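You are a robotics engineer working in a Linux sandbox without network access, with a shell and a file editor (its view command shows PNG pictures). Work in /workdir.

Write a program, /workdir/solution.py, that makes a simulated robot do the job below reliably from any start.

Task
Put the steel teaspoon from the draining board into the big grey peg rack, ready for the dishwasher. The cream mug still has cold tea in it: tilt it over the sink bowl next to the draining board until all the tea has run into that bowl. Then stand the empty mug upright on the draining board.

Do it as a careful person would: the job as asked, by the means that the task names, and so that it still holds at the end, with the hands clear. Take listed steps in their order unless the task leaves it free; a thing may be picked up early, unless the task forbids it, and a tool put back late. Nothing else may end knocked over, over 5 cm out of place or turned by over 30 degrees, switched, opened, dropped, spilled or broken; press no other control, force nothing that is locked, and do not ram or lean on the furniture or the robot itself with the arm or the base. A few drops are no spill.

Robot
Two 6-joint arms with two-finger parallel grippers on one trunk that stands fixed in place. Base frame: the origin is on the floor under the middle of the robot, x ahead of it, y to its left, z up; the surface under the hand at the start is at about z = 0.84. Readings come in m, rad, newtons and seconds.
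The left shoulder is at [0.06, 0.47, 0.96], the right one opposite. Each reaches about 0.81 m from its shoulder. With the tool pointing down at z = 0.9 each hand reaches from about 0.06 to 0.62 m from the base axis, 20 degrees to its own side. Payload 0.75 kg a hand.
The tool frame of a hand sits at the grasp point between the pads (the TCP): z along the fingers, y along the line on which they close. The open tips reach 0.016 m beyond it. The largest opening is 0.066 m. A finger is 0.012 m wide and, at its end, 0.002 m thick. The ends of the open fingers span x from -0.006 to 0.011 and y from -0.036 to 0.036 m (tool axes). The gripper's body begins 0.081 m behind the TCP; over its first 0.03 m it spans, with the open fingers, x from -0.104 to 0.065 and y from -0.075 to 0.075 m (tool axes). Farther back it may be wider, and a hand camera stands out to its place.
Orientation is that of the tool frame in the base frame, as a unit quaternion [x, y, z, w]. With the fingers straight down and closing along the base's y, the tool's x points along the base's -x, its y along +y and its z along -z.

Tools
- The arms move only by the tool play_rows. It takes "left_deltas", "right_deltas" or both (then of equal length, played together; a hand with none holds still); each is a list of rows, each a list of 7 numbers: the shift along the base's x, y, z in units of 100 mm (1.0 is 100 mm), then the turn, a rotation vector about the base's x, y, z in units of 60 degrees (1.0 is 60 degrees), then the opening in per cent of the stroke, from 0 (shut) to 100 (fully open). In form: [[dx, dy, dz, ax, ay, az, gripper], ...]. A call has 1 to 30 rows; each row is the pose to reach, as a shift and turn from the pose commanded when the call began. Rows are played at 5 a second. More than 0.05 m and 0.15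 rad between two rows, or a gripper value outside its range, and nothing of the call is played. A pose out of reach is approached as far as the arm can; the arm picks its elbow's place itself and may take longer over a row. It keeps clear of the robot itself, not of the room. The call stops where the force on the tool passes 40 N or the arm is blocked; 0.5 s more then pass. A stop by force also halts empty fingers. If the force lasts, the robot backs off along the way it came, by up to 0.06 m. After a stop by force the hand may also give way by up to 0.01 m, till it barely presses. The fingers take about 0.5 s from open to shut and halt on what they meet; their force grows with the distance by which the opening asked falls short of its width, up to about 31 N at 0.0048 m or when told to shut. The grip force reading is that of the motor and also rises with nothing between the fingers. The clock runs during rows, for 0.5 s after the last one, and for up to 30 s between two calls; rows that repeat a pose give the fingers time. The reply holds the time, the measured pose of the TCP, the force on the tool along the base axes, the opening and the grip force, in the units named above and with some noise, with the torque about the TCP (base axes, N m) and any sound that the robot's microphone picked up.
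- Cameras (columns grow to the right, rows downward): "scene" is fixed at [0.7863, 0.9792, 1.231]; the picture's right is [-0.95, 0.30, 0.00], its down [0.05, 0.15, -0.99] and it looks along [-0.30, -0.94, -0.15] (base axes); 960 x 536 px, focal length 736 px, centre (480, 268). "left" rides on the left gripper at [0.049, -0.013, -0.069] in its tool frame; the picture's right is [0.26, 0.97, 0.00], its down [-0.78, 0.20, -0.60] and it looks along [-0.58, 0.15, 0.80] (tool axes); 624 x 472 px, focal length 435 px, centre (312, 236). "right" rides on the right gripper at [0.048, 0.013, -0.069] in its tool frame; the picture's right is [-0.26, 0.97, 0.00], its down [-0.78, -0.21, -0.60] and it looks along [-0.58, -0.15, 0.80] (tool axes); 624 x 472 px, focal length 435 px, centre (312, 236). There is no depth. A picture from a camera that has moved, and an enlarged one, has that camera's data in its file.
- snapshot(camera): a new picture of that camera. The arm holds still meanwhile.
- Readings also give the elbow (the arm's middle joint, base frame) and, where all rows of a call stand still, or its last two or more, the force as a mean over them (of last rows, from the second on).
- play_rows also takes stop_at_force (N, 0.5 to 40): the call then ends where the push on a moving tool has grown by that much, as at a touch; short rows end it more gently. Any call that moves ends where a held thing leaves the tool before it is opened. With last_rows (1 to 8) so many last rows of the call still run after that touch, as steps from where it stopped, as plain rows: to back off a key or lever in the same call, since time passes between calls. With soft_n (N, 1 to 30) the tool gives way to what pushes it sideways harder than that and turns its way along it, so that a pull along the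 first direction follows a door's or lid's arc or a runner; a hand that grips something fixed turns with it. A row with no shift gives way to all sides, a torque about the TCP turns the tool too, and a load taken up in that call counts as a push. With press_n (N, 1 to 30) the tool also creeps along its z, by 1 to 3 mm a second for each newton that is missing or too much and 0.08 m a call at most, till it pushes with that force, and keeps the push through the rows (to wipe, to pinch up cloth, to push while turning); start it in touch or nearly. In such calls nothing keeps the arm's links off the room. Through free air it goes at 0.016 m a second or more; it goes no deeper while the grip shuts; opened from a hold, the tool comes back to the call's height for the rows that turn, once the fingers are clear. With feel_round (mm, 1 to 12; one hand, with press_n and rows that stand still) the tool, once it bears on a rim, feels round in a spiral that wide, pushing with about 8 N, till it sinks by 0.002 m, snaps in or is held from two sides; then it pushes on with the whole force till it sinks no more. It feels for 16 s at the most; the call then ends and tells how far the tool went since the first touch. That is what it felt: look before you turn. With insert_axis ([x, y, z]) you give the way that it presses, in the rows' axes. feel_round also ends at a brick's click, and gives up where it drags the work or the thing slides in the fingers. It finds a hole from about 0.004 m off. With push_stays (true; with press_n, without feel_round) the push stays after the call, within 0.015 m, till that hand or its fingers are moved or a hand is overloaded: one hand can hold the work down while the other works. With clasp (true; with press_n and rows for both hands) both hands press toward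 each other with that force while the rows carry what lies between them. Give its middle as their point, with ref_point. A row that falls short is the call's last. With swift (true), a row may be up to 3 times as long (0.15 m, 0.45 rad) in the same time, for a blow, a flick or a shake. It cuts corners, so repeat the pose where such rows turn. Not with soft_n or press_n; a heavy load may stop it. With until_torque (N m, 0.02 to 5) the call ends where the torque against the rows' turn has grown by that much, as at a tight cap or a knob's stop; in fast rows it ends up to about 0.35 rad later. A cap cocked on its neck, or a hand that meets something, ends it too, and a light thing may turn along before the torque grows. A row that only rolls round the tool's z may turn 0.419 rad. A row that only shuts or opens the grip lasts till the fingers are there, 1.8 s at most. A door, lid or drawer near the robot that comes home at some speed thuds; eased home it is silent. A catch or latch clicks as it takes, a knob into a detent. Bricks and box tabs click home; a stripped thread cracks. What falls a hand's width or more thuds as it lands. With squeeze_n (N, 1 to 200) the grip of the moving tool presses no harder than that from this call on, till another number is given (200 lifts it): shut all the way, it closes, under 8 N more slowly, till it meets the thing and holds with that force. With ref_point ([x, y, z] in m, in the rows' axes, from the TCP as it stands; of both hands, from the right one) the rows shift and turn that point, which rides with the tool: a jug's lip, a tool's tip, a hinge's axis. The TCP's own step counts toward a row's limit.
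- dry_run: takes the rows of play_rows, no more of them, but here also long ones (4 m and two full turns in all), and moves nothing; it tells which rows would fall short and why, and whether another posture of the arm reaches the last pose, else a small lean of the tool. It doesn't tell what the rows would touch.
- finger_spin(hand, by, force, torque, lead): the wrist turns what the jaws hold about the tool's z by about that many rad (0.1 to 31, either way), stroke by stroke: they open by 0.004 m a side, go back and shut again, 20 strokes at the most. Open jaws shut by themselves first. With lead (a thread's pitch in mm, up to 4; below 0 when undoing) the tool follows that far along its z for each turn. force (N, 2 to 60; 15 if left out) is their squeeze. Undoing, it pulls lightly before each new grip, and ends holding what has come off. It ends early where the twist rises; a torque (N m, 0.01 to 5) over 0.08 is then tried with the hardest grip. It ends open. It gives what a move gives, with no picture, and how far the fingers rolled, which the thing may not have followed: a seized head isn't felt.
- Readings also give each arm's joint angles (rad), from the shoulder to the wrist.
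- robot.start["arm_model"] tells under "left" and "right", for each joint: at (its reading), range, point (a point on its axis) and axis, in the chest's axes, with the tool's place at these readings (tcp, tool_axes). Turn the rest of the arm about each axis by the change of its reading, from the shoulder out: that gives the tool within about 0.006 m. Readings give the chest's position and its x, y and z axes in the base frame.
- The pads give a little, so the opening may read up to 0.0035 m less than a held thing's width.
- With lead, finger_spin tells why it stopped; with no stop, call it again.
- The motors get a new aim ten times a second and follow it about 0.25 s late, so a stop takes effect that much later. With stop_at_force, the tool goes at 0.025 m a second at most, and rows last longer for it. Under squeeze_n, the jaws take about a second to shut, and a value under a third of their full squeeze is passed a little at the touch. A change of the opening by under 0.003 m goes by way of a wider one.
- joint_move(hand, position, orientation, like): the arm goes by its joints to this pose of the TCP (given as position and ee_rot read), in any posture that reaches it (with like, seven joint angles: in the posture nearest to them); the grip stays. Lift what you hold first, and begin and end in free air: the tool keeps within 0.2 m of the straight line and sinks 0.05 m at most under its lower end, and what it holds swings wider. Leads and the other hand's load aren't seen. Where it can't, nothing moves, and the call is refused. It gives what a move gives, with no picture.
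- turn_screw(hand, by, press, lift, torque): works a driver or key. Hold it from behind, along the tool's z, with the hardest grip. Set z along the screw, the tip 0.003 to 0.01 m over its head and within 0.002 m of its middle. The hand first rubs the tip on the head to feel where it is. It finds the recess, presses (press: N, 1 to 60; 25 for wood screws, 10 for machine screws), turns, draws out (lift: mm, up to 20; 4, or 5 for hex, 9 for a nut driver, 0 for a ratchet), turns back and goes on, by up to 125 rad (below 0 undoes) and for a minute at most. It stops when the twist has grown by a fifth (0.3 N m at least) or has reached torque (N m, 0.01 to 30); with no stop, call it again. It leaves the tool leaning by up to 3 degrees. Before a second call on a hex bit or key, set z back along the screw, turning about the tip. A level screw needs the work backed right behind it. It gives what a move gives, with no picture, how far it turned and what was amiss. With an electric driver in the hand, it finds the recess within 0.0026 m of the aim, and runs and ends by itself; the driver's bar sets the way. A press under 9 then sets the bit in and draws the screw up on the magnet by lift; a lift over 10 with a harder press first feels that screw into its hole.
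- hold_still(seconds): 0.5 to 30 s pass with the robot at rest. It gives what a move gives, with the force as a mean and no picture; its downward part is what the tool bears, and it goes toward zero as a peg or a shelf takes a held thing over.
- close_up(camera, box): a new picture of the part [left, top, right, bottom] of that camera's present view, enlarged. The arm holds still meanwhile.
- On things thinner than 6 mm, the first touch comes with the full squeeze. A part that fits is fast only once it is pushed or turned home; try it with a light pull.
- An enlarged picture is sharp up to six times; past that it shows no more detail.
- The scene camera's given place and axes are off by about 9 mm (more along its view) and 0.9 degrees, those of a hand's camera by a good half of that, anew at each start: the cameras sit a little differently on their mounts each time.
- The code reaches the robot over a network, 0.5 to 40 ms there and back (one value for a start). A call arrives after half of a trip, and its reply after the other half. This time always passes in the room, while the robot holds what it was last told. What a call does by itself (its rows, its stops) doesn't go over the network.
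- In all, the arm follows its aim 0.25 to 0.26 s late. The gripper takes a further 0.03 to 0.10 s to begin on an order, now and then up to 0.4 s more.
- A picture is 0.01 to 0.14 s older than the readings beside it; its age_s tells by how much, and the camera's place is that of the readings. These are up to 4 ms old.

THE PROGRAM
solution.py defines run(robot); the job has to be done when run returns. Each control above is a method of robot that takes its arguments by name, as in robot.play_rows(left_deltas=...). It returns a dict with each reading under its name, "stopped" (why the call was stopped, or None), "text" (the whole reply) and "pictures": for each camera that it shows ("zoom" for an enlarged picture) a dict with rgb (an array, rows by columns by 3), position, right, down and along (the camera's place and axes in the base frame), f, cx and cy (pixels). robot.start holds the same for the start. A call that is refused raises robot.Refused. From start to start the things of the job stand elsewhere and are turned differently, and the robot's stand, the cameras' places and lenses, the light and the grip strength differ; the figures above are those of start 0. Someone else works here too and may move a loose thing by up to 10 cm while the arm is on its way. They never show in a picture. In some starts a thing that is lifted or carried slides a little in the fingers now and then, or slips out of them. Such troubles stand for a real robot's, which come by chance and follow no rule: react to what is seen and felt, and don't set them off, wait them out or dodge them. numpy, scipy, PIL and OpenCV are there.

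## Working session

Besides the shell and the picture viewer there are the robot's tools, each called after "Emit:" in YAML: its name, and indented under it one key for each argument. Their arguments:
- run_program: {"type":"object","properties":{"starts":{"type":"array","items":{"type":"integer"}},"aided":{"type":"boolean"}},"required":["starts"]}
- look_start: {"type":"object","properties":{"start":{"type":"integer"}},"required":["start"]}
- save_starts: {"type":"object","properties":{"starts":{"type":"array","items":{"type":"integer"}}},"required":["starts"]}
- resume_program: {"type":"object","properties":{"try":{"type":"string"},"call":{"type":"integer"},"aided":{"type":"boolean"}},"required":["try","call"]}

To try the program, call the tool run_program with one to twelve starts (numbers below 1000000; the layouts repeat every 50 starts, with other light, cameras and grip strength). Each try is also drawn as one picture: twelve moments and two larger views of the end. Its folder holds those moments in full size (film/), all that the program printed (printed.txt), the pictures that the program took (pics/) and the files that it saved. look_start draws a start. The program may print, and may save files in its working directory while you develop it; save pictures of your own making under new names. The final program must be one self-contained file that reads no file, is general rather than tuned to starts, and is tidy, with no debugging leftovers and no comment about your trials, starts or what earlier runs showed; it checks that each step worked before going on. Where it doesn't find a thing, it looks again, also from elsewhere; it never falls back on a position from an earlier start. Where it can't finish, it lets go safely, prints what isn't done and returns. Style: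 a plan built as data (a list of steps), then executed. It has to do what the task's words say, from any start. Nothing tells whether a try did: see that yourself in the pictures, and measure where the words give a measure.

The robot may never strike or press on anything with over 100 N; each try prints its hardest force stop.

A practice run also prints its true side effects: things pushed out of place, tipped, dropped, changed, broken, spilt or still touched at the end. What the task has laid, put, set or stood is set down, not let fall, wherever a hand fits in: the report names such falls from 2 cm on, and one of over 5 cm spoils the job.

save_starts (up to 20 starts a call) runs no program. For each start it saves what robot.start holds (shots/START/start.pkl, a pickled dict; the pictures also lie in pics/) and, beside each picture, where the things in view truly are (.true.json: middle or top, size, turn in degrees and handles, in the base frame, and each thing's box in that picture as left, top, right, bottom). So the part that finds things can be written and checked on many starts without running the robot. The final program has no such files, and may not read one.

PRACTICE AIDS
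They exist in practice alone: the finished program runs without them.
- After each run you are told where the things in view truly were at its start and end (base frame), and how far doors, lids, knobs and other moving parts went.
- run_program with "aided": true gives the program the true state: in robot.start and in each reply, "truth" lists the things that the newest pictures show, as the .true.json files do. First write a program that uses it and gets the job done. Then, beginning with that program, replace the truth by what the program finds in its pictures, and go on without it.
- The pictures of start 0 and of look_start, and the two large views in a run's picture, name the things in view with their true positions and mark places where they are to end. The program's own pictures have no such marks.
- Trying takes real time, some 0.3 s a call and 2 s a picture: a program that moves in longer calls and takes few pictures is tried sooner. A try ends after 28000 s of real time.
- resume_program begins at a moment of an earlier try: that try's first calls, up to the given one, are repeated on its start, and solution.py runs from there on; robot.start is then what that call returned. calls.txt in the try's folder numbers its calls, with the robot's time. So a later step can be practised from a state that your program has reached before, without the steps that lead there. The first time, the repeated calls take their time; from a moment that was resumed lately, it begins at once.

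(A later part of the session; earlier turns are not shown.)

```bash
cd /workdir; cat src/m_survey.py src/s_steps.py
```

```text
# ---------------------------------------------------------------- looking for things

LOOKOUTS = [(0.30, -0.22, 1.15), (0.24, -0.12, 1.15), (0.36, -0.32, 1.15), (0.22, -0.32, 1.15)]
# Heading, lean and roll (degrees) of the tool for the calibration's pictures.
CALIBRATION_VIEWS = [(0, 0, 0), (0, 15, 60), (90, 45, -150), (60, 35, 180), (-60, 30, -120),
                     (-30, -15, -120), (-30, 45, 150), (70, 0, 0), (30, 30, -150), (-30, 20, -90)]

# A thing is sought at spots given in the frame of another, and from the given slopes of the gaze.
Thing = namedtuple("Thing", "name find points beside spots slopes")
SINK = Thing("sink", find_sink, SINK_LINE[1:-1], "rack",
             [(-0.24, 0.42), (-0.3, 0.46), (-0.16, 0.4), (-0.22, 0.52)],
             [(0, 0), (0, 0.5), (-0.2, 0.2), (0.1, -0.3)])
MUG = Thing("mug", find_mug, MUG_POINTS[MUG_POINTS[:, 2] > BOARD_Z + 0.05], "sink",
            [(0.19, -0.06), (0.07, -0.06), (0.29, -0.06)],
            [(0.35, 0), (0, 0), (0.1, 0.3), (0.1, -0.3)])
SPOON = Thing("spoon", find_spoon, SPOON_POINTS, "sink",
              [(0.04, -0.06), (0.14, -0.07), (0.02, -0.1), (0.24, -0.07)],
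              [(0.1, -0.25), (0, 0), (0.3, -0.1), (-0.2, -0.1)])


@dataclasses.dataclass
class Scene:
    """Poses of the things as last seen, and what is planned for the one in the hand."""

    rack: np.ndarray = None
    sink: np.ndarray = None
    mug: np.ndarray = None
    spoon: np.ndarray = None
    spoon_in_hand: np.ndarray = None
    pour: Pour = None


def apart(A, B, points):
    return np.linalg.norm(apply(A, points) - apply(B, points), axis=1).max()


def unhidden(view, scene, thing):
    """The view without the rack, and without the mug where that may hide the thing."""
    bodies = [apply(scene.rack, RACK_CORNERS)]
    if thing is SPOON:
        bodies.append(apply(scene.mug, MUG_POINTS))
    return view.without(*bodies)


def locate(hand, scene, thing):
    """Look round until pictures from different places agree on the thing's pose."""
    guess, views, spots = getattr(scene, thing.name), [], itertools.cycle(thing.spots)
    for slope in 3 * thing.slopes:
        if guess is None:
            area = ring(0.08, thing.points[:, 2].mean(), 12) + (*next(spots), 0)
            view = hand.look_at(apply(getattr(scene, thing.beside), area), 0.3, slope)
        else:
            view = hand.look_at(apply(guess, thing.points), 0.24, slope)
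        view = unhidden(view, scene, thing)
        found, trust = thing.find([view], scene)
        if views and np.linalg.norm(found[:3, 3] - guess[:3, 3]) < 0.012:
            views.append(view)
            guess, trust = thing.find(views[-3:], scene)
            if trust >= 1:
                setattr(scene, thing.name, guess)
                return
        else:
            guess, views = (found, [view]) if trust >= 0.8 else (None, [])
    raise Trouble(f"the {thing.name} is not to be seen")


def approach(hand, scene, thing, T):
    """Go to a pose above a thing, making sure on the way that it is still in its place."""
    place = getattr(scene, thing.name)
    points, options = apply(place, thing.points), []
    for offset in itertools.product(*[np.arange(-0.09, 0.091, 0.03)] * 2, (0, 0.03, 0.06)):
        P = shift(*offset) @ T
        if (hand.slack(P) > 0.05 and hand.headroom(P) > -0.015
                and (P @ hand.lens)[2, 3] > points[:, 2].max() + 0.09):
            options.append((4 * np.linalg.norm(offset) - hand.shown(P, points), P))
    if options:
        hand.swing(min(options, key=first)[1])
        view = unhidden(hand.look(), scene, thing)
        if view.shows_points(points).mean() > 0.6:
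            found, trust = thing.find([view], scene)
            if np.linalg.norm(found[:3, 3] - place[:3, 3]) > 0.008 or (
                    trust >= 1 and apart(found, place, thing.points) > 0.02):
                raise Trouble(f"the {thing.name} has moved")
    hand.swing(T)


def rack_in_place(view, scene):
    """Whether the bars of the rack's floor show where they should."""
    local = view.at(inv(scene.rack) @ view.T)
    seen = rack_in_sight(local) & ~ON_RIM
    shifts = 0.001 * np.array(list(itertools.product(range(-3, 4), range(-3, 4), (-2, 0, 2))))
    return seen.sum() < 20 or rack_support(local, gradient(view.grey), seen, shifts).mean(1).max() > 0.5


# ---------------------------------------------------------------- the steps

SPOON_RELEASE_OPENING = 0.016


def park_left_hand(hand, scene):
    here = reading(hand.reply, "left")
    if here[1, 3] < 0.4:
        poses = line(here, pose((0.31, 0.47, max(here[2, 3], 1.15)), here[:3, :3]), 0.03)
        hand.note(hand.robot.play_rows(left_deltas=[row(difference(T, here), STROKE) for T in poses]))
    if hand.reply["left_position"][1] < 0.4:
        raise Trouble("the left hand is still in the way")


def calibrate(hand, scene):
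    sightings, rack = [], None

    def sight(T):
        hand.swing(T)
        view = hand.look()
        seen = sight_rack(view, rack)
        if seen is not None:
            sightings.append((hand.joints, view.given, seen))
        return seen is not None

    if not any(sight(tool_pose(spot)) for spot in LOOKOUTS):
        raise Trouble("the rack is not to be seen")
    rack, misfit = hand.calibrate(sightings)
    for angles in CALIBRATION_VIEWS:
        T = hand.facing(rack_corner(rack), 0.27, *rad(angles))
        if (misfit < 2).sum() < 7 and hand.slack(T) > 0.03 and sight(T):
            rack, misfit = hand.calibrate(sightings)
    if (misfit < 2).sum() < 5 or misfit[-2:].min() > 2:
        raise Trouble("the pictures of the rack disagree")
    scene.rack = rack


def locate_sink(hand, scene):
    locate(hand, scene, SINK)


def locate_rack(hand, scene):
    for slope in ((0.2, 0), (0, 0), (0.3, -0.3), (0.4, 0.2)):
        view = hand.look_at(rack_corner(scene.rack) + ring(0.06, 0, 12), 0.28, slope)
        if rack_in_place(view, scene):
            return
        if (seen := sight_rack(view)) is not None:
            T = view.T @ inv(seen)
            scene.rack = flat(*apply(T, RACK_FLOOR * UP)[:2], yaw_of(T))
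    raise Trouble("the rack is not to be seen")


def pinch(hand, narrowest, widest):
    """Shut the fingers on a thing of about this thickness."""
    hand.grip(0, 6)
    hand.trail = [hand.goal]
    if not narrowest < hand.gap < widest:
        raise Trouble(f"the fingers shut to {1000 * hand.gap:.1f} mm")


def pick_up_spoon(hand, scene):
    locate(hand, scene, MUG)
    locate(hand, scene, SPOON)
    T = spoon_grasp(hand, scene)
    approach(hand, scene, SPOON, lifted(T, HOVER))
    hand.grip(SPOON_OPENING, 2)
    hand.slide(lifted(T, 0.018))
    hand.settle(lifted(T, 0.018))
    hand.slide(lifted(T, 0.006), 0.004)
    hand.touch_down(lifted(T, -0.012))
    if hand.tool[2, 3] > T[2, 3] + 0.006:
        raise Trouble("the fingers did not get down to the board")
    hand.grip(SPOON_OPENING / 2, 3)
    pinch(hand, EMPTY_GAP, 0.012)
    scene.spoon_in_hand = inv(T) @ scene.spoon
    aside = scene.rack[:3, 1] * np.clip(0.015 - distance_to_rack(apply(scene.spoon, SPOON_POINTS), scene.rack), 0, 0.008)
    hand.slide(shift(*aside) @ lifted(T, 0.03), 0.006)
    hand.slide(shift(*aside) @ lifted(T, HOVER))


def rack_spoon(hand, scene):
    T = spoon_release(hand, scene, scene.spoon_in_hand, SPOON_RELEASE_OPENING)
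    hand.swing(lifted(T, HOVER))
    if not rack_in_place(hand.look().without(apply(hand.tool @ scene.spoon_in_hand, SPOON_POINTS)), scene):
        raise Trouble("the rack has moved")
    for height in (0.075, 0.02):
        hand.slide(lifted(T, height), 0.008)
        hand.settle(lifted(T, height))
    hand.slide(T, 0.003)
    hand.grip(SPOON_RELEASE_OPENING)
    draw_clear(hand)


def check_spoon(hand, scene):
    spots = [(-0.125, 0.1), (-0.125, 0.0), (-0.03, 0.12), (-0.03, 0.0)]
    spots.insert(0, apply(inv(scene.rack) @ hand.target @ scene.spoon_in_hand, BOARD_Z * UP)[:2])
    for spot in spots:
        area = ring(0.07, RACK_FLOOR, 12) + (*np.clip(spot, -0.15, 0.15), 0)
        if find_racked_spoon([hand.look_at(apply(scene.rack, area), 0.26, (0, 0))], scene)[1] >= 1:
            return
    raise Trouble("the spoon is not to be seen in the rack")


def lift_mug(hand, scene, carrier, raised):
    T = scene.mug @ carrier.pinch.tool
    approach(hand, scene, MUG, lifted(T, MUG_HOVER))
    hand.grip(MUG_OPENING, 2)
    hand.settle(lifted(T, 0.045))
    hand.slide(T, 0.005)
    hand.settle(T)
    if np.linalg.norm(difference(hand.tool, T)[3:]) > 0.007:
        raise Trouble("the fingers did not get astride the mug's rim")
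    pinch(hand, 0.002, 0.01)
    hand.follow(line(T, raised, 0.005), stops=2)
    hand.settle(raised)


def set_mug_down(hand, scene, carrier, way):
    hand.follow(way, stops=4)
    hand.settle(way[-1])
    T = lifted(way[-1], -CARRY_HEIGHT)
    scene.mug = T @ inv(carrier.pinch.tool)
    if not hand.touch_down(lifted(T, -0.018)):
        raise Trouble("the mug does not come to stand")
    hand.grip(MUG_OPENING, 5)
    draw_clear(hand)


def fetch_mug(hand, scene):
    """Plan the pour; a mug that is too far away for it is first brought nearer."""
    locate(hand, scene, MUG)
    with contextlib.suppress(Trouble):
        scene.pour = plan_pour(hand, scene)
        if min(map(hand.bend, scene.pour.way)) > 0.78:
            return
    carrier, way = plan_fetch(hand, scene)
    lift_mug(hand, scene, carrier, way[0])
    set_mug_down(hand, scene, carrier, way)
    locate(hand, scene, MUG)
    scene.pour = plan_pour(hand, scene)


def pick_up_mug(hand, scene):
    lift_mug(hand, scene, scene.pour.carrier, scene.pour.way[0])


def pour_tea(hand, scene):
    carrier, way, start, end = scene.pour
    hand.follow(way, stops=4)
    hand.follow(carrier.path(start, end, (1, 1, 1, 1, rad(1.5))), stops=4)
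    hand.wait(20)
    if (hand.tool @ inv(carrier.pinch.tool))[2, 2] > np.cos(POUR_END - rad(10)):
        raise Trouble("the mug did not tip far enough")


def stand_mug(hand, scene):
    carrier, _, start, end = scene.pour
    hand.follow(carrier.path(end, start), stops=4)
    set_mug_down(hand, scene, carrier, carrier.to_board(start)[1])


def check_mug(hand, scene):
    locate(hand, scene, MUG)
    x, y = (inv(scene.sink) @ scene.mug)[:2, 3]
    if x < 0.05 or y > BOARD_END - 0.03:
        raise Trouble("the mug does not stand wholly on the draining board")


def withdraw(hand, scene):
    hand.swing(tool_pose(LOOKOUTS[0]))


def draw_clear(hand):
    hand.rise()
    hand.trim = np.zeros(6)
    hand.grip(STROKE, 2)


def let_go(hand):
    """Take what is held back the way it came and set it down there, then lift the hand clear."""
    if hand.holding:
        back = hand.trail[::-1]
        with contextlib.suppress(Slipped):
            hand.play(back, stops=6)
            hand.touch_down(lifted(hand.target, -0.015))
    hand.grip(max(hand.opening, SPOON_RELEASE_OPENING))
    draw_clear(hand)


# ---------------------------------------------------------------- the plan

# After trouble in a step, the robot lets go and takes the plan up again at the step's fallback.
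Step = namedtuple("Step", "aim action fallback")
PLAN = [
    Step("move the left hand aside", park_left_hand, park_left_hand),
    Step("calibrate on the rack", calibrate, calibrate),
    Step("find the sink", locate_sink, calibrate),
    Step("find the rack", locate_rack, calibrate),
    Step("pick up the spoon", pick_up_spoon, locate_rack),
    Step("lay the spoon in the rack", rack_spoon, check_spoon),
    Step("see that the spoon is in the rack", check_spoon, locate_rack),
    Step("get the mug within easy reach", fetch_mug, fetch_mug),
    Step("pick up the mug", pick_up_mug, fetch_mug),
    Step("pour the tea into the sink", pour_tea, fetch_mug),
    Step("stand the mug on the draining board", stand_mug, check_mug),
    Step("see that the mug stands upright on the board", check_mug, fetch_mug),
    Step("take the hand away", withdraw, withdraw),
]
TRIES = 5  # for each step


def run(robot):
    hand, scene = Hand(robot), Scene()
    actions, failures, index = [step.action for step in PLAN], collections.Counter(), 0
    while index < len(PLAN):
        step = PLAN[index]
        try:
            step.action(hand, scene)
            index += 1
        except (Trouble, robot.Refused) as trouble:
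            print(f"Could not {step.aim}: {trouble}")
            failures[step.aim] += 1
            try:
                let_go(hand)
            except (Trouble, robot.Refused) as more:
                print(f"Could not draw the hand clear: {more}")
                break
            if failures[step.aim] >= TRIES:
                break
            index = actions.index(step.fallback)
    print("Not done: " + "; ".join(step.aim for step in PLAN[index:]) if PLAN[index:] else "Done.")
```

```bash
cd /workdir; cat dev/e8.py dev/common_exp.py dev/load.py dev/build.sh
```

```text
# dev harness: runs the real plan, logging pictures and errors against the truth
_run = run
def run(robot):
    global locate, pinch, Hand
    spy = Spy(robot); st = {}; aided = bool(robot.start.get('truth'))
    _locate, _pinch, _look, _play, _send = locate, pinch, Hand.look, Hand.play, Hand.send
    NAME = dict(mug='tea-stained mug', spoon='teaspoon')
    def calib(scene):
        if 'C' not in st: st['C'] = to_cal(spy, None, scene.rack)
        return st['C']
    def look(hand):
        v = _look(hand); sc = st.get('scene')
        return keep(v, hand, f"{st.get('step')}:{len(LOG)}", truth=copy.deepcopy({k: spy.truth.get(n) for k, n in NAME.items()}), C=st.get('C'), scene=dict(vars(sc), pour=None) if sc else None, time=hand.reply['time'], pinch=st.get('pinch'))
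    def send(hand, path):
        why = _send(hand, path)
        if why: print(f"[stop {st.get('step')} b{hand.arm.bend(hand.joints):.2f} {why[:40]}]", end=' ')
        return why
    Hand.look, Hand.send = look, send
    def locate(hand, scene, thing):
        n = len(LOG); _locate(hand, scene, thing)
        if aided:
            d = inv(true_things(spy, calib(scene))[thing.name]) @ getattr(scene, thing.name)
            e = np.hypot(*d[:2, 3]) * 1000; a = np.degrees(yaw_of(d))
            if e > (3 if thing is not SINK else 9) or abs(a) > 4 or len(LOG) - n > 2: print(f"<{thing.name} {d[0,3]*1e3:.0f},{d[1,3]*1e3:.0f},{a:.0f} n{len(LOG)-n}>", end=' ')
    def inhand(hand, tag, reset=False):
        if not aided: return
        name = NAME['spoon' if 'spoon' in st['step'] else 'mug']; _, c, t = truly(spy, calib(st['scene']), name); p = apply(inv(hand.tool), c) * 1000
        if reset: st['ref'] = p
        elif np.linalg.norm(p - st['ref']) > 4: print(f"({tag} slid {','.join(f'{x:.0f}' for x in p - st['ref'])} t{t['tilt']} g{hand.gap*1e3:.1f})", end=' ')
        if 'mug' in name: hand.look()
    def pinch(hand, a, b):
        _pinch(hand, a, b); print(f"g{hand.gap*1e3:.1f}", end=' '); inhand(hand, 'shut', True)
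    global lift_mug
    _lift = lift_mug
    def lift_mug(hand, scene, carrier, raised):
        st['pinch'] = tuple(carrier.pinch); print(f"L{carrier.pinch.lean}", end=' '); _lift(hand, scene, carrier, raised); inhand(hand, 'up')
    _td = Hand.touch_down
    def touch_down(hand, T):
        if hand.holding: inhand(hand, 'over')
        return _td(hand, T)
    Hand.touch_down = touch_down
    def wrap(f):
        def g(hand, scene):
            st['step'], st['scene'] = f.__name__, scene; f(hand, scene)
            if f.__name__ in ('pick_up_spoon', 'pour_tea'): inhand(hand, f.__name__)
            if f.__name__ == 'withdraw': print(f"t{hand.reply['time']:.0f}", end=' ')
        return g
    W = {s.action: wrap(s.action) for s in PLAN}
    PLAN[:] = [Step(s.aim, W[s.action], W[s.fallback]) for s in PLAN]
    try: _run(spy)
    finally: pickle.dump(dict(log=LOG), open('log.pkl', 'wb'))
import pickle, time
np.set_printoptions(suppress=True, linewidth=200)
LOG = []
class Spy:
    """Dev wrapper: keeps the newest truth."""
    def __init__(s, robot):
        s.r, s.start, s.Refused, s.truth = robot, robot.start, robot.Refused, {}
        s.take(robot.start)
    def take(s, rep):
        tr = rep.get('truth')
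        if tr:
            for t in (tr['things'] if isinstance(tr, dict) else tr): s.truth.setdefault(t['name'], {}).update(t)
        return rep
    def __getattr__(s, name):
        f = getattr(s.r, name)
        return lambda **kw: s.take(f(**kw))
def to_cal(spy, hand, rack):
    r = spy.truth['grey peg rack']
    return rack @ inv(flat(*r['top'][:2], rad((r['yaw'] + 45) % 90 - 45)))
def true_things(spy, C):
    s, m = spy.truth['teaspoon'], spy.truth['tea-stained mug']
    return dict(spoon=C @ flat(*s['centre'][:2], rad(s['yaw'])), mug=C @ flat(*m['centre'][:2], rad(m['yaw'])) @ shift(x=-0.019),
                sink=C @ flat(*spy.truth['right sink bowl']['centre'][:2]) @ shift(-0.256, -0.26), C=C)
def keep(view, hand, tag, **more):
    LOG.append(dict(tag=tag, jpg=cv2.imencode('.png', view.rgb)[1], T=view.T, given=view.given, f=view.f, centre=view.centre, tool=hand.tool, gap=hand.gap, joints=hand.joints, **more))
    return view

from types import SimpleNamespace as NS
def tell(spy, hand, C, tag, name, box=None):
    """scene + hand picture, and the thing's true pose in the tool's frame"""
    v = hand.look(); spy.truth.get(name, {}).pop('fresh', None)
    r = spy.snapshot(camera='scene'); tr = r['truth']; tr = tr['things'] if isinstance(tr, dict) else tr
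    t = spy.truth[name]; c = apply(C, t['centre'])
    keep(v, hand, tag, truth=dict(t), C=C)
    p = r['pictures']['scene']; uv = View(p).project(hand.tool[:3, 3]); u, w = int(np.clip(uv[0], 120, 840)), int(np.clip(uv[1], 90, 446))
    spy.close_up(camera='scene', box=[u - 120, w - 90, u + 120, w + 90])
    print(tag, 't', hand.reply['time'], 'gap', hand.gap, 'in tool', (apply(inv(hand.tool), c) * 1000).round(0), 'at', c.round(3), 'yaw', t.get('yaw'), 'tilt', t.get('tilt'), t.get('foot_top_z'), 'miss', (difference(hand.tool, hand.target) * [57, 57, 57, 1e3, 1e3, 1e3]).round(1), 'F', hand.reply['right_contact_force'], [k for k in t if k not in ('name','centre','size','yaw','tilt','foot_top_z','handles','box')])

def truly(spy, C, name='tea-stained mug'):
    spy.snapshot(camera='scene'); t = spy.truth[name]
    return C @ flat(*t['centre'][:2], rad(t['yaw'])) @ shift(x=-0.019), apply(C, t['centre']), t
import glob, pickle, sys, json, time
exec(''.join(open(f).read() for f in sorted(glob.glob('/workdir/src/[a-y]_*.py'))))
sys.path.insert(0,'/workdir/dev'); from mont import mont; from lay import things
np.set_printoptions(suppress=True, linewidth=200)
def views(run, cam='right'):
    D=pickle.load(open(f'/workdir/runs/{run}/log.pkl','rb')); last=D['start']; out=[]
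    for l in [D['start']]+D['log']:
        if 'right_position' in l: last=l
        if cam in l.get('pictures',{}):
            out.append(mkview(l,last,cam))
    return D['start'],out
def mkview(l,last,cam='right'):
    c=View(l['pictures'][cam]); c.q=np.array(last['right_joint angles'])[[0,1,3,4,5,6]]
    c.tool=pose(last['right_position'],Rotation.from_quat(last['right_ee_rot']).as_matrix()); c.tag=l.get('tag','start'); c.truth=l.get('truth'); c.gap=last['right_finger_gap']; c.reading=last
    return c
def picviews(run):
    s=int(run.split('start')[1]); R=type('R',(),dict(start=pickle.load(open(f'/workdir/shots/{s}/start.pkl','rb')))); h=offline_hand(s); out=[]
    for f in sorted(glob.glob(f'/workdir/runs/{run}/pics/*right.png'))[1:]:
        j=json.load(open(f[:-3]+'json')); j=j.get('camera',j) if isinstance(j.get('camera'),dict) else j
        j['rgb']=cv2.imread(f)[...,::-1]; v=View(j); v.tool=v.given@inv(h.lens); v=v.without_fingers(v.tool,0.066); v.tag=f[-13:-10]; v.q=h.arm.inverse(v.tool); out.append(v)
    return h,out
def logviews(run):
    D=pickle.load(open(f'/workdir/runs/{run}/log.pkl','rb')); out={}
    for l in D['log']:
        if 'jpg' not in l: continue
        v=View(dict(rgb=cv2.imdecode(l['jpg'],1),right=l['T'][:3,0],down=l['T'][:3,1],along=l['T'][:3,2],position=l['T'][:3,3],f=l['f'],cx=l['centre'][0]+.5,cy=l['centre'][1]+.5))
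        v=v.without_fingers(l['tool'],l['gap']); v.l=l; v.tag=l['tag']; out[l['tag']]=v
    return out
def truth_for(s,rack):
    t=things(s); r=t['grey peg rack']; y=(r['yaw']+45)%90-45; C=rack@inv(flat(*r['top'][:2],rad(y)))
    return dict(spoon=C@flat(*t['teaspoon']['centre'][:2],rad(t['teaspoon']['yaw'])),mug=C@flat(*t['tea-stained mug']['centre'][:2],rad(t['tea-stained mug']['yaw']))@shift(x=-0.019),sink=C@flat(*t['right sink bowl']['centre'][:2]))
def dataset(runs):
    out={}
    for run in runs:
        s=int(run.split('start')[1]); V=logviews(run); rack=next(iter(V.values())).l['rack']; out[s]=(V,rack,truth_for(s,rack))
    return out
R9=[f'009_start{s}' for s in (0,1,2,3,4,5,6,7,9,13,16,34)]
def plan_(v,F,z,x0,x1,y0,y1,res):
    Y,X=np.meshgrid(np.arange(y1,y0,-res),np.arange(x0,x1,res),indexing='ij')
    uv=v.project(apply(F,np.stack([X,Y,np.full_like(X,z)],-1))).astype(np.float32)
    return cv2.remap(v.rgb[...,::-1].copy(),uv,None,cv2.INTER_CUBIC)

def offline_hand(s):
    def refuse(**k): raise KeyError
    from types import SimpleNamespace as NS
    return Hand(NS(start=pickle.load(open(f'/workdir/shots/{s}/start.pkl','rb')),Refused=KeyError,joint_move=refuse))

from types import SimpleNamespace as NS
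def err(T,R):
    d=inv(R)@T; return f"{d[0,3]*1e3:5.1f},{d[1,3]*1e3:5.1f},{np.degrees(yaw_of(d)):5.1f}"
#!/bin/bash
cd /workdir; cat src/[a-y]_*.py dev/common_exp.py dev/$1.py > solution.py; python3 -m py_compile solution.py
```

```bash
cd /workdir; cat src/b_pictures.py src/c_rack.py src/f_finding.py
```

```text
# ---------------------------------------------------------------- pictures

# Sections of a finger: (z along the tool, half width along x, inner face, outer face).
FINGER = np.array([(0.016, 0.006, 0.000, 0.002), (-0.013, 0.0165, 0.002, 0.0155),
                   (-0.029, 0.022, 0.004, 0.023), (-0.048, 0.028, 0.005, 0.026),
                   (-0.075, 0.020, 0.007, 0.026)])
FINGER_X = 0.003  # the fingers' middle line lies this far along the tool's x


def finger_corners(gap, side, sections=FINGER):
    return np.array([(FINGER_X + sx * half, side * (gap / 2 + face), z)
                     for z, half, *faces in sections for face in faces for sx in (-1, 1)])


def sample(image, uv):
    """The image at sub-pixel places; uv may have any shape."""
    at = uv.reshape(-1, 2).astype(np.float32)
    count = len(at)
    at = np.resize(at if count else np.zeros((1, 2), np.float32), (count // 1024 + 1, 1024, 2))
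    values = cv2.remap(image, at, None, cv2.INTER_LINEAR, borderMode=cv2.BORDER_REPLICATE)
    return values.reshape(-1, *image.shape[2:])[:count].reshape(uv.shape[:-1] + image.shape[2:])


def gradient(image, blur=0.8):
    image = cv2.GaussianBlur(image, (0, 0), blur)
    return np.dstack([cv2.Sobel(image, -1, 1, 0), cv2.Sobel(image, -1, 0, 1)]) / 8


class View:
    """A picture with its pinhole camera."""

    def __init__(self, picture):
        self.rgb = np.ascontiguousarray(picture["rgb"], np.uint8)
        self.grey = cv2.cvtColor(self.rgb, cv2.COLOR_RGB2GRAY).astype(np.float32)
        self.shade = np.log(self.grey + 40)
        axes = np.array([picture[k] for k in ("right", "down", "along")], float).T
        self.T = self.given = pose(picture["position"], Rotation.from_matrix(axes).as_matrix())
        self.f, self.centre = picture["f"], np.array([picture["cx"], picture["cy"]]) - 0.5
        self.free = np.zeros(self.grey.shape, np.uint8)
        self.free[4:-4, 4:-4] = 1

    @property
    def eye(self):
        return self.T[:3, 3]

    def at(self, T):
        moved = copy.copy(self)
        moved.T = T
        return moved

    def project(self, points):
        local = (np.asarray(points, float) - self.eye) @ self.T[:3, :3]
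        return local[..., :2] / np.maximum(local[..., 2:], 1e-3) * self.f + self.centre

    def rays(self, uv):
        """Directions of pixels in the camera's own axes."""
        return np.concatenate([(uv - self.centre) / self.f, np.ones_like(uv[..., :1])], -1)

    def on_plane(self, uv, z):
        d = self.rays(np.asarray(uv, float)) @ self.T[:3, :3].T
        return self.eye + d * (z - self.eye[2]) / np.minimum(d[..., 2:], -1e-3)

    def shows(self, uv):
        return sample(self.free, uv) > 0

    def shows_points(self, points):
        return self.shows(self.project(points))

    def hull(self, points):
        """Mask of the convex body with these corners."""
        mask, points = np.zeros_like(self.free), points[(points - self.eye) @ self.T[:3, 2] > 0.005]
        uv = np.clip(self.project(points), -2e4, 2e4).astype(np.int32)
        return cv2.fillConvexPoly(mask, cv2.convexHull(uv), 1) if len(uv) else mask

    def without(self, *bodies):
        """The view with all that lies behind these convex bodies hidden."""
        rest = copy.copy(self)
        rest.free = self.free * (cv2.dilate(sum(map(self.hull, bodies)), np.ones((15, 15))) == 0)
        return rest

    def without_fingers(self, tool, gap):
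        return self.without(*(apply(tool, finger_corners(gap, side, FINGER[:4])) for side in (-1, 1)))

    def normals(self, points, tangents):
        """Pixels of an outline and the directions to its left."""
        uv = self.project(points)
        along = unit(self.project(points + 1e-3 * tangents) - uv)
        return uv, along[..., ::-1] * (1, -1)


def find_edges(image, uv, normals, reach):
    """The steepest rise along each normal within reach (pixels): its place and its height."""
    steps = np.arange(-reach - 1, reach + 1.01, 0.5)
    along = normals[:, ::-1] * (1, -1)
    profile = np.mean([sample(image, (uv + k * along)[:, None] + steps[:, None] * normals[:, None])
                       for k in (-1, 0, 1)], axis=0)
    rise, steps = profile[:, 2:] - profile[:, :-2], steps[1:-1]
    best = (rise * np.exp(-0.5 * (steps / reach) ** 2))[:, 1:-1].argmax(1) + 1
    a, b, c = (rise[np.arange(len(uv)), best + k] for k in (-1, 0, 1))
    offset = steps[best] + np.clip(0.25 * (a - c) / np.minimum(a - 2 * b + c, -1e-6), -0.5, 0.5)
    return uv + offset[:, None] * normals, np.where((b >= a) & (b >= c), b, 0)


def squared_up(view):
    """The view, turned so that the most straight edges run along the base axes."""
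    found = cv2.createLineSegmentDetector().detect(view.grey.astype(np.uint8))[0]
    ends = np.zeros((0, 2, 2)) if found is None else found.reshape(-1, 2, 2).astype(float)
    length = np.linalg.norm(ends[:, 1] - ends[:, 0], axis=1)
    longest = np.argsort(-length)[:min(500, (length > 14).sum())]
    if len(longest) < 30:
        return view
    ends, length = ends[longest], length[longest]
    tips, middle = view.rays(ends[:, 0]), view.rays(ends.mean(1))
    planes = unit(np.cross(tips, middle)) @ view.T[:3, :3].T
    tilts, yaws = rad(np.arange(-9, 9.1, 1.5)), rad(np.arange(-45, 45, 1.5))
    turns = Rotation.from_euler("xyz", list(itertools.product(tilts, tilts, yaws)))
    votes = np.concatenate([
        np.exp(-(np.abs(planes @ chunk.transpose(0, 2, 1)).min(-1) / rad(1.2)) ** 2) @ length
        for chunk in np.array_split(turns.as_matrix(), 20)])
    vector = turns[int(votes.argmax())].as_rotvec()

    def misses(vector):
        lines = np.cross(middle[:, None], nudged(view.T, np.r_[vector, 0, 0, 0])[:3, :3])
        return view.f * np.einsum("nkj,nj->nk", lines, tips) / np.hypot(*lines[..., :2].T).T

    for tolerance in rad([2, 1.2, 0.8]):
        miss = np.abs(misses(vector))
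        rows = np.flatnonzero(miss.min(1) < tolerance * length / 2 + 0.3)
        axes = miss[rows].argmin(1)
        vector = least_squares(lambda v: misses(v)[rows, axes], vector, loss="cauchy",
                               f_scale=0.3).x
    return view.at(nudged(view.T, np.r_[vector, 0, 0, 0]))


# ---------------------------------------------------------------- the peg rack

RACK_HALF, RIM_OUTER, RIM_INNER = 0.25, 0.247, 0.2387
RACK_FLOOR, PEG_TOP, RIM_TOP = BOARD_Z + 0.012, BOARD_Z + 0.082, BOARD_Z + 0.101
BAR_PITCH, BAR_WIDTH, PEG_PITCH, LAST_PEG = 0.025, 0.005, 0.05, 0.2


def rack_outline():
    """Edges of the bright tops of the floor's bars and of the rim, in the rack's frame."""
    spots = (np.arange(-9, 9)[:, None] + (0.35, 0.65)).ravel() * BAR_PITCH
    rim = np.arange(-0.215, 0.216, 0.005)
    rows = [(bar * BAR_PITCH + side * BAR_WIDTH / 2, y, RACK_FLOOR, -side)
            for bar in range(-8, 9) for side in (-1, 1) for y in spots]
    rows += [(side * edge, y, RIM_TOP, side * inward)
             for edge, inward in ((RIM_OUTER, -1), (RIM_INNER, 1)) for side in (-1, 1) for y in rim]
    rows = np.array(rows)
    points, tangents = rows[:, :3], np.cross(rows[:, 3:] * (1, 0, 0), UP)
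    quarter = turn("z", np.pi / 2)
    return np.r_[points, apply(quarter, points)], np.r_[tangents, apply(quarter, tangents)]


RACK_POINTS, RACK_TANGENTS = rack_outline()
ON_RIM = RACK_POINTS[:, 2] > PEG_TOP


def rack_corner(rack):
    """A point in the rack's near left corner."""
    return apply(rack, (0.05 - RACK_HALF, RACK_HALF - 0.05, 0.9))


def peg_distance(xy):
    nearest = np.clip(np.round(xy / PEG_PITCH) * PEG_PITCH, -LAST_PEG, LAST_PEG)
    return np.linalg.norm(xy - nearest, axis=-1)


def rack_in_sight(view):
    """Which points of the rack's outline a view (in the rack's frame) shows."""
    seen = view.shows_points(RACK_POINTS)
    floor = np.flatnonzero(seen & ~ON_RIM)
    foot = RACK_POINTS[floor, :2]
    slope = (view.eye[:2] - foot) / (view.eye[2] - RACK_FLOOR)
    heights = np.linspace(0, PEG_TOP - RACK_FLOOR, 16)[:, None, None]
    seen[floor] = ((np.abs(foot + slope * (RIM_TOP - RACK_FLOOR)).max(1) < RIM_INNER - 0.004)
                   & (peg_distance(foot + slope * heights).min(0) > 0.0065))
    return seen


def rack_support(view, slopes, seen, shifts=np.zeros((1, 3))):
    """How well the picture bears out each seen point, for each shift of the camera.

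    The bars are brighter than what lies under them; the rim may be brighter or darker.
    """
    uv, normals = view.normals(RACK_POINTS[seen] - shifts[:, None], RACK_TANGENTS[seen])
    support = np.tanh((sample(slopes, uv) * normals).sum(-1) / 6)
    return np.where(ON_RIM[seen], np.abs(support), support)


def lock_on_lattice(view, slopes):
    """Shift a view until the floor's bars fit, no matter which bar is which."""
    seen = rack_in_sight(view) & ~ON_RIM
    steps = np.arange(-BAR_PITCH / 2, BAR_PITCH / 2, 0.001)
    options = []
    for rise in np.arange(-0.02, 0.021, 0.002):
        total, best = 0, rise * UP
        for axis in (0, 1):
            shifts = rise * UP + np.outer(steps, np.eye(3)[axis])
            bars = seen & (np.abs(RACK_TANGENTS[:, axis]) < 0.5)
            score = rack_support(view, slopes, bars, shifts).sum(1)
            total, best[axis] = total + score.max(), steps[score.argmax()]
        options.append((total, best))
    return view.at(shift(*max(options, key=first)[1]) @ view.T)


def refine_on_rack(view, part=True):
    """The view fitted to the rack's edges, and the share of them that fit."""
    share = 0.0
    for reach in (4, 3, 2, 1.5):
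        seen = rack_in_sight(view) & part
        if seen.sum() < 120:
            return view, 0.0
        points = RACK_POINTS[seen]
        uv, normals = view.normals(points, RACK_TANGENTS[seen])
        edges, rise = find_edges(view.grey, uv, normals, reach)

        def misses(six):
            moved = view.at(nudged(view.T, six))
            return ((moved.project(points) - edges) * normals).sum(1) * (rise > 4)

        fit = least_squares(misses, np.zeros(6), loss="cauchy", f_scale=0.2 * reach)
        view = view.at(nudged(view.T, fit.x))
        share = np.mean((np.abs(fit.fun) < 0.7) & (rise > 4))
    return view, share


def sight_rack(view, rack=None):
    """The camera's pose in the rack's frame, or None; rack is where the rack was last seen."""
    slopes = gradient(view.grey)
    if rack is None:
        local, bars = squared_up(view), 11
        ahead = local.on_plane(local.centre, RACK_FLOOR)
        local = local.at(shift(-ahead[0] - 0.05, -ahead[1]) @ local.T)
    else:
        local, bars = squared_up(view.at(inv(rack) @ view.T)), 2
    local, _ = refine_on_rack(lock_on_lattice(local, slopes), ~ON_RIM)

    def score(option):
        seen = rack_in_sight(option)
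        rim = ON_RIM[seen]
        return (rack_support(option, slopes, seen)[0] - np.where(rim, 0.4, 0.2)) @ np.where(rim, 3, 1)

    steps = np.arange(-bars, bars + 1) * BAR_PITCH
    local = max((local.at(shift(x, y) @ local.T) for x in steps for y in steps), key=score)
    local, share = refine_on_rack(local)
    seen = rack_in_sight(local) & ON_RIM
    borne_out = np.abs(RACK_TANGENTS[seen][rack_support(local, slopes, seen)[0] > 0.4]).sum(0)
    return local.T if share > 0.55 and borne_out[:2].min() > 15 else None


# ---------------------------------------------------------------- finding things in pictures

PIXEL = 0.001


class Chart:
    """A level patch of a frame, on which pictures are redrawn as if seen from straight above.

    A field is an array on the chart. A template is a thing's points with a weight for each.
    """

    def __init__(self, frame, low, high, z):
        self.frame, self.z = frame @ shift(*low), frame[2, 3] + z
        x, y = np.meshgrid(*(np.arange(0, b - a, PIXEL) for a, b in zip(low, high)))
        self.points = apply(self.frame, np.dstack([x, y, np.full_like(x, z)]))

    def draw(self, view, image):
        return sample(image, view.project(self.points))

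    def edges(self, view):
        """Edges as complex numbers of size up to 1, their angle twice that of their normal."""
        slope = gradient(self.draw(view, view.shade), 0.6) @ (1, 1j)
        return slope ** 2 / (np.abs(slope) ** 2 + 0.05 ** 2) * self.draw(view, view.free)

    def glitter(self, view):
        """Fine detail that does not run along the chart's y, as the board's ribs do."""
        detail = np.abs(cv2.Laplacian(cv2.GaussianBlur(view.shade, (0, 0), 0.7), -1))
        detail = self.draw(view, cv2.GaussianBlur(detail, (0, 0), 1))
        across = gradient(self.draw(view, view.shade), 0.5)[..., 1]
        return np.tanh((detail / 0.06) ** 2) * np.tanh((across / 0.03) ** 2) * self.draw(view, view.free)

    def cream(self, view):
        """Up to 1 where the view is yellower than the steel around."""
        r, g, b = cv2.GaussianBlur(view.rgb.astype(np.float32), (0, 0), 1).transpose(2, 0, 1)
        yellow = (np.minimum(r, g) - b) / (g + 30)
        steel = np.percentile(yellow[(view.free > 0) & (g > 50) & (g < 245)], 30)
        return self.draw(view, np.clip((yellow - steel - 0.03) / 0.09, 0, 1) * (g > 45) * view.free)

    def search(self, clues, yaws):
        """The pose at which templates best match fields; a clue is a template and each view's field."""
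        reach = int(max(np.abs(points[:, :2]).max() for (points, _), _ in clues) * 1.2 / PIXEL)
        shape = [next_fast_len(size + reach) for size in self.points.shape[:2]]
        spectra = [fft2(gaussian_filter(sum(fields), 1).astype(np.complex64), shape) for _, fields in clues]
        options = []
        for yaw in yaws:
            total = 0
            for ((points, weights), _), spectrum in zip(clues, spectra):
                kernel = np.zeros_like(spectrum)
                x, y = np.round(apply(turn("z", yaw), points)[:, :2] / PIXEL).astype(int).T
                np.add.at(kernel, (y, x), turned(weights, yaw))
                total = total + spectrum * fft2(kernel).conj()
            total = ifft2(total).real[:len(self.points), :len(self.points[0])]
            y, x = np.unravel_index(total.argmax(), total.shape)
            options.append((total[y, x], self.frame @ flat(x * PIXEL, y * PIXEL, yaw)))
        return max(options, key=first)[1]

    def match(self, views, clues, T):
        """How well the clues bear out a pose, allowing for the heights of the templates' points."""
        total, back = 0, inv(self.frame)
        for (points, weights), fields in clues:
            for view, field in zip(views, fields):
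                xy = apply(back, view.on_plane(view.project(apply(T, points)), self.z))[:, :2]
                values = map_coordinates(field, xy.T[::-1] / PIXEL, order=1)
                total += np.vdot(turned(weights, yaw_of(back @ T)), values).real
        return total

    def fit(self, views, clues, yaws):
        """The best pose, and its match for each full sight of the thing."""
        T = climb(functools.partial(self.match, views, clues), self.search(clues, yaws), len(yaws) > 1)
        points = apply(T, clues[0][0][0])
        sights = sum(view.shows_points(points).mean() for view in views)
        return T, self.match(views, clues, T) / max(sights, 0.8)


def turned(weights, yaw):
    return weights * np.exp(2j * yaw) if np.iscomplexobj(weights) else weights


def climb(score, T, turning):
    """The nearby pose on the same level with the highest score."""
    best = score(T)
    for step in (0.002, 0.001, 0.0005):
        moves = [flat(*sign * step * move) for move in np.diag([1, 1, 15])[:2 + turning] for sign in (-1, 1)]
        for _ in range(8):
            value, moved = max(((score(T @ move), T @ move) for move in moves), key=first)
            if value <= best:
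                break
            best, T = value, moved
    return T


def along(corners, step=0.002):
    """Evenly spaced points on a line through these corners, and the normals to its right."""
    length = np.r_[0, np.cumsum(np.linalg.norm(np.diff(corners, axis=0), axis=1))]
    points = np.array([np.interp(np.arange(0, length[-1], step), length, c) for c in corners.T]).T
    return (points[1:] + points[:-1]) / 2, unit(np.cross(np.diff(points, axis=0), UP))


def edge_template(points, normals):
    return points, (normals @ (1, 1j, 0)) ** 2 / len(points)


def area_template(inside, outside):
    return np.r_[inside, outside], np.r_[np.full(len(inside), 1 / len(inside)),
                                         np.full(len(outside), -1 / len(outside))]


def spoon_templates():
    bowl = np.roll(ring(BOWL_AXES, BOWL_Z), 18, 0)[3:-2]
    points, normals = along(np.concatenate([np.c_[SPOON_X, -SPOON_HALF, SPOON_Z], bowl + (BOWL_X, 0, 0),
                                            np.c_[SPOON_X, SPOON_HALF, SPOON_Z][::-1]]))
    inside = [points - 0.0005 * normals, points - 0.002 * normals]
    inside += [ring(BOWL_AXES * share, BOWL_Z - 0.004, int(110 * share)) + (BOWL_X, 0, 0)
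               for share in (0.2, 0.45, 0.7)]
    outside = [points + gap * normals for gap in (0.003, 0.005)]
    return edge_template(points, normals), area_template(np.concatenate(inside), np.concatenate(outside))


SPOON_EDGE, SPOON_AREA = spoon_templates()
RIM_EDGE = edge_template(ring(MUG_OUTER, MUG_TOP - 0.001, 90), ring(1, 0, 90))
RIM_AREA = area_template(*(np.concatenate([ring(radius, MUG_TOP, 72) for radius in radii])
                           for radii in ((0.035, 0.0375), (0.0405, 0.043))))
HANDLE_ARC = np.array([(0.045, 0, 0.08), (0.052, 0, 0.081), (0.06, 0, 0.079), (0.066, 0, 0.074),
                       (0.071, 0, 0.066), (0.074, 0, 0.055)]) + BOARD_Z * UP
HANDLE_AREA = area_template(*(np.concatenate([HANDLE_ARC + (0, y, 0) for y in sides])
                              for sides in ((-0.004, 0, 0.004), (-0.016, -0.011, 0.011, 0.016))))
HANDLE_EDGE = edge_template(*along(np.r_[HANDLE_ARC - (0, 0.0065, 0.002), HANDLE_ARC[::-1] + (0, 0.0065, -0.002)]))
SINK_LINE = np.concatenate([[(0, 0.12, SINK_Z)], ring(SINK_ROUNDING, SINK_Z)[18:28]
                            + (SINK_ROUNDING, SINK_ROUNDING, 0), [(0.17, 0, SINK_Z)]])
SINK_EDGE = edge_template(*along(SINK_LINE))


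# Each finder gives a pose and its trust in it, 1 or more where that will do.

def find_sink(views, scene):
    chart = Chart(flat(*rack_corner(scene.rack)[:2]), (-0.2, 0.06), (0.27, 0.43), SINK_Z)
    T, match = chart.fit(views, [(SINK_EDGE, [chart.edges(view) for view in views])], [0])
    return T, match / 0.5


def find_mug(views, scene):
    chart = Chart(scene.sink, (-0.08, -0.22), (0.4, 0.08), MUG_TOP)
    cream, edges = [chart.cream(view) for view in views], [0.5 * chart.edges(view) for view in views]
    T, match = chart.fit(views, [(RIM_AREA, cream), (RIM_EDGE, edges)], [0])
    turns = [T @ turn("z", yaw) for yaw in rad(np.arange(0, 360, 2))]
    handle = [chart.match(views, [(HANDLE_AREA, cream), (HANDLE_EDGE, edges)], T) for T in turns]
    best = np.argmax(handle)
    lead = handle[best] - np.roll(handle, -best)[10:-10].max()
    return turns[best], min(match / 0.62, 0.8 + lead)


def find_spoon(views, scene):
    chart = Chart(scene.sink, (-0.06, -0.22), (0.36, 0.03), BOARD_Z + 0.007)
    clues = [(SPOON_EDGE, [0.4 * chart.edges(view) for view in views]),
             (SPOON_AREA, [chart.glitter(view) for view in views])]
    T, match = chart.fit(views, clues, rad(np.arange(0, 360, 4)))
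    return T, match / 0.45


def find_racked_spoon(views, scene):
    """The spoon on the rack's floor, where it shows dark on the bright bars."""
    chart = Chart(lifted(scene.rack, RACK_FLOOR - BOARD_Z), (-0.21, -0.1), (0.1, 0.21), BOARD_Z)
    off_bar = (apply(inv(scene.rack), chart.points)[..., :2] + BAR_PITCH / 2) % BAR_PITCH - BAR_PITCH / 2
    bars, covered = np.abs(off_bar).min(-1) < 0.0013, []
    views = [view.without(*apply(scene.rack, PEGS)) for view in views]
    for view in views:
        shade, seen = chart.draw(view, view.shade), 1.0 * bars * chart.draw(view, view.free)
        usual = gaussian_filter(shade * seen, 20) / (gaussian_filter(seen, 20) + 1e-4)
        covered.append(np.clip((usual - shade) / 0.2 - 0.7, 0, 1) * seen / bars.mean())
    T, match = chart.fit(views, [(SPOON_AREA, covered)], rad(np.arange(0, 360, 4)))
    return T, match / 0.55
```

```bash
cd /workdir; grep -n -i "stop" runs/027_start30/calls.txt | head -20; head -c 3000 runs/027_start30/printed.txt; echo; tail -30 runs/027_start30/calls.txt | cut -c1-250
```

```text
g5.0 L35 g6.9 L25 g5.6 (pour_tea slid -8,0,6 t113 g3.6) [stop stand_mug b0.84 stopped in row 4 (right hand): the force] [stop stand_mug b0.88 stopped in row 3 (right hand): the force] [stop stand_mug b0.92 stopped in row 3 (right hand): the force] [stop stand_mug b0.94 stopped in row 3 (right hand): the force] [stop stand_mug b0.95 stopped in row 3 (right hand): the force] Could not stand the mug on the draining board: stopped in row 3 (right hand): the force on the tool passed its limit at 40 N (the readings are from after the stop); the commanded pose is now the measured one
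[stop stand_mug b0.83 stopped in row 30 (right hand): the forc] [stop stand_mug b0.84 stopped in row 4 (right hand): the force] [stop stand_mug b0.86 stopped in row 4 (right hand): the force] [stop stand_mug b0.89 stopped in row 3 (right hand): the force] [stop stand_mug b0.89 stopped in row 3 (right hand): the force] [stop stand_mug b0.90 stopped in row 3 (right hand): the force] [stop stand_mug b0.92 stopped in row 4 (right hand): the force] Could not draw the hand clear: stopped in row 4 (right hand): the force on the tool passed its limit at 40 N (the readings are from after the stop); the commanded pose is now the measured one
Not done: stand the mug on the draining board; see that the mug stands upright on the board; take the hand away

122 194.7 s play_rows
123 201.2 s play_rows
124 203.9 s play_rows
125 208.4 s play_rows
126 208.4 s snapshot
127 208.5 s snapshot
128 209.8 s play_rows
129 210.5 s joint_move
130 211.6 s play_rows
131 212.4 s joint_move
132 213.4 s play_rows
133 214.2 s joint_move
134 215.3 s play_rows
135 216.0 s joint_move
136 217.1 s play_rows
137 217.9 s joint_move
138 224.3 s play_rows
139 225.1 s joint_move
140 226.2 s play_rows
141 227.0 s joint_move
142 228.1 s play_rows
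143 228.8 s joint_move
144 229.9 s play_rows
145 230.7 s joint_move
146 231.8 s play_rows
147 232.5 s joint_move
148 233.6 s play_rows
149 234.3 s joint_move
150 235.5 s play_rows
151 236.2 s joint_move
```

```bash
cd /workdir; ls runs/027_start30 runs/027_start30/film; ls runs/027_start30/pics | tail -5; cat runs/027_start3/printed.txt | cut -c1-900
```

```text
runs/027_start30:
calls.txt
film
film.png
log.pkl
pics
printed.txt
solution.py

runs/027_start30/film:
00_0s.png
01_19s.png
02_42s.png
03_68s.png
04_84s.png
05_100s.png
06_121s.png
07_135s.png
08_155s.png
09_185s.png
10_208s.png
11_236s.png
144_right.png
150_scene.json
150_scene.png
151_right.json
151_right.png
g6.3 L45 g6.3 [stop fetch_mug b0.83 stopped in row 5 (right hand): the force] <mug 1,0,10 n2> L20 g5.4 [stop pour_tea b0.65 stopped in row 5 (right hand): the force] [stop pour_tea b0.70 stopped in row 4 (right hand): the force] [stop pour_tea b0.73 stopped in row 4 (right hand): the force] [stop pour_tea b0.76 stopped in row 4 (right hand): the force] [stop pour_tea b0.78 stopped in row 4 (right hand): the force] Could not pour the tea into the sink: stopped in row 4 (right hand): the force on the tool passed its limit at 40 N (the readings are from after the stop); the commanded pose is now the measured one
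[stop pour_tea b0.66 stopped in row 8 (right hand): the force] [stop pour_tea b0.68 stopped in row 3 (right hand): the force] [stop pour_tea b0.71 stopped in row 3 (right hand): the force] [stop pour_tea b0.73 stopped in row 3 (right hand): the force] (over slid -7,2,-0 t15 g3.6) L25 g7.8 (up slid 6,-2,7 t7 g5.7) (over slid 7,-2,7 t7 g5.7) L25 g5.7 [stop stand_mug b0.59 stopped in row 4 (right hand): the force] [stop stand_mug b0.65 stopped in row 3 (right hand): the force] [stop stand_mug b0.70 stopped in row 3 (right hand): the force] [stop stand_mug b0.74 stopped in row 3 (right hand): the force] [stop stand_mug b0.77 stopped in row 3 (right hand): the force] Could not stand the mug on the draining board: stopped in row 3 (right hand): the force on the tool passed its limit at 40 N (the readings are from after the stop); the commanded pose is now the measured one
[stop stand_mug b0.58 stopped in row 29 (right hand): the forc] [stop stand_mug b0.62 stopped in row 3 (right hand): the force] [stop stand_mug b0.65 stopped in row 3 (right hand): the force] [stop stand_mug b0.67 stopped in row 3 (right hand): the force] [stop stand_mug b0.69 stopped in row 3 (right hand): the force] [stop stand_mug b0.72 stopped in row 3 (right hand): the force] [stop stand_mug b0.75 stopped in row 3 (right hand): the force] Could not draw the hand clear: stopped in row 3 (right hand): the force on the tool passed its limit at 40 N (the readings are from after the stop); the commanded pose is now the measured one
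Not done: stand the mug on the draining board; see that the mug stands upright on the board; take the hand away
```

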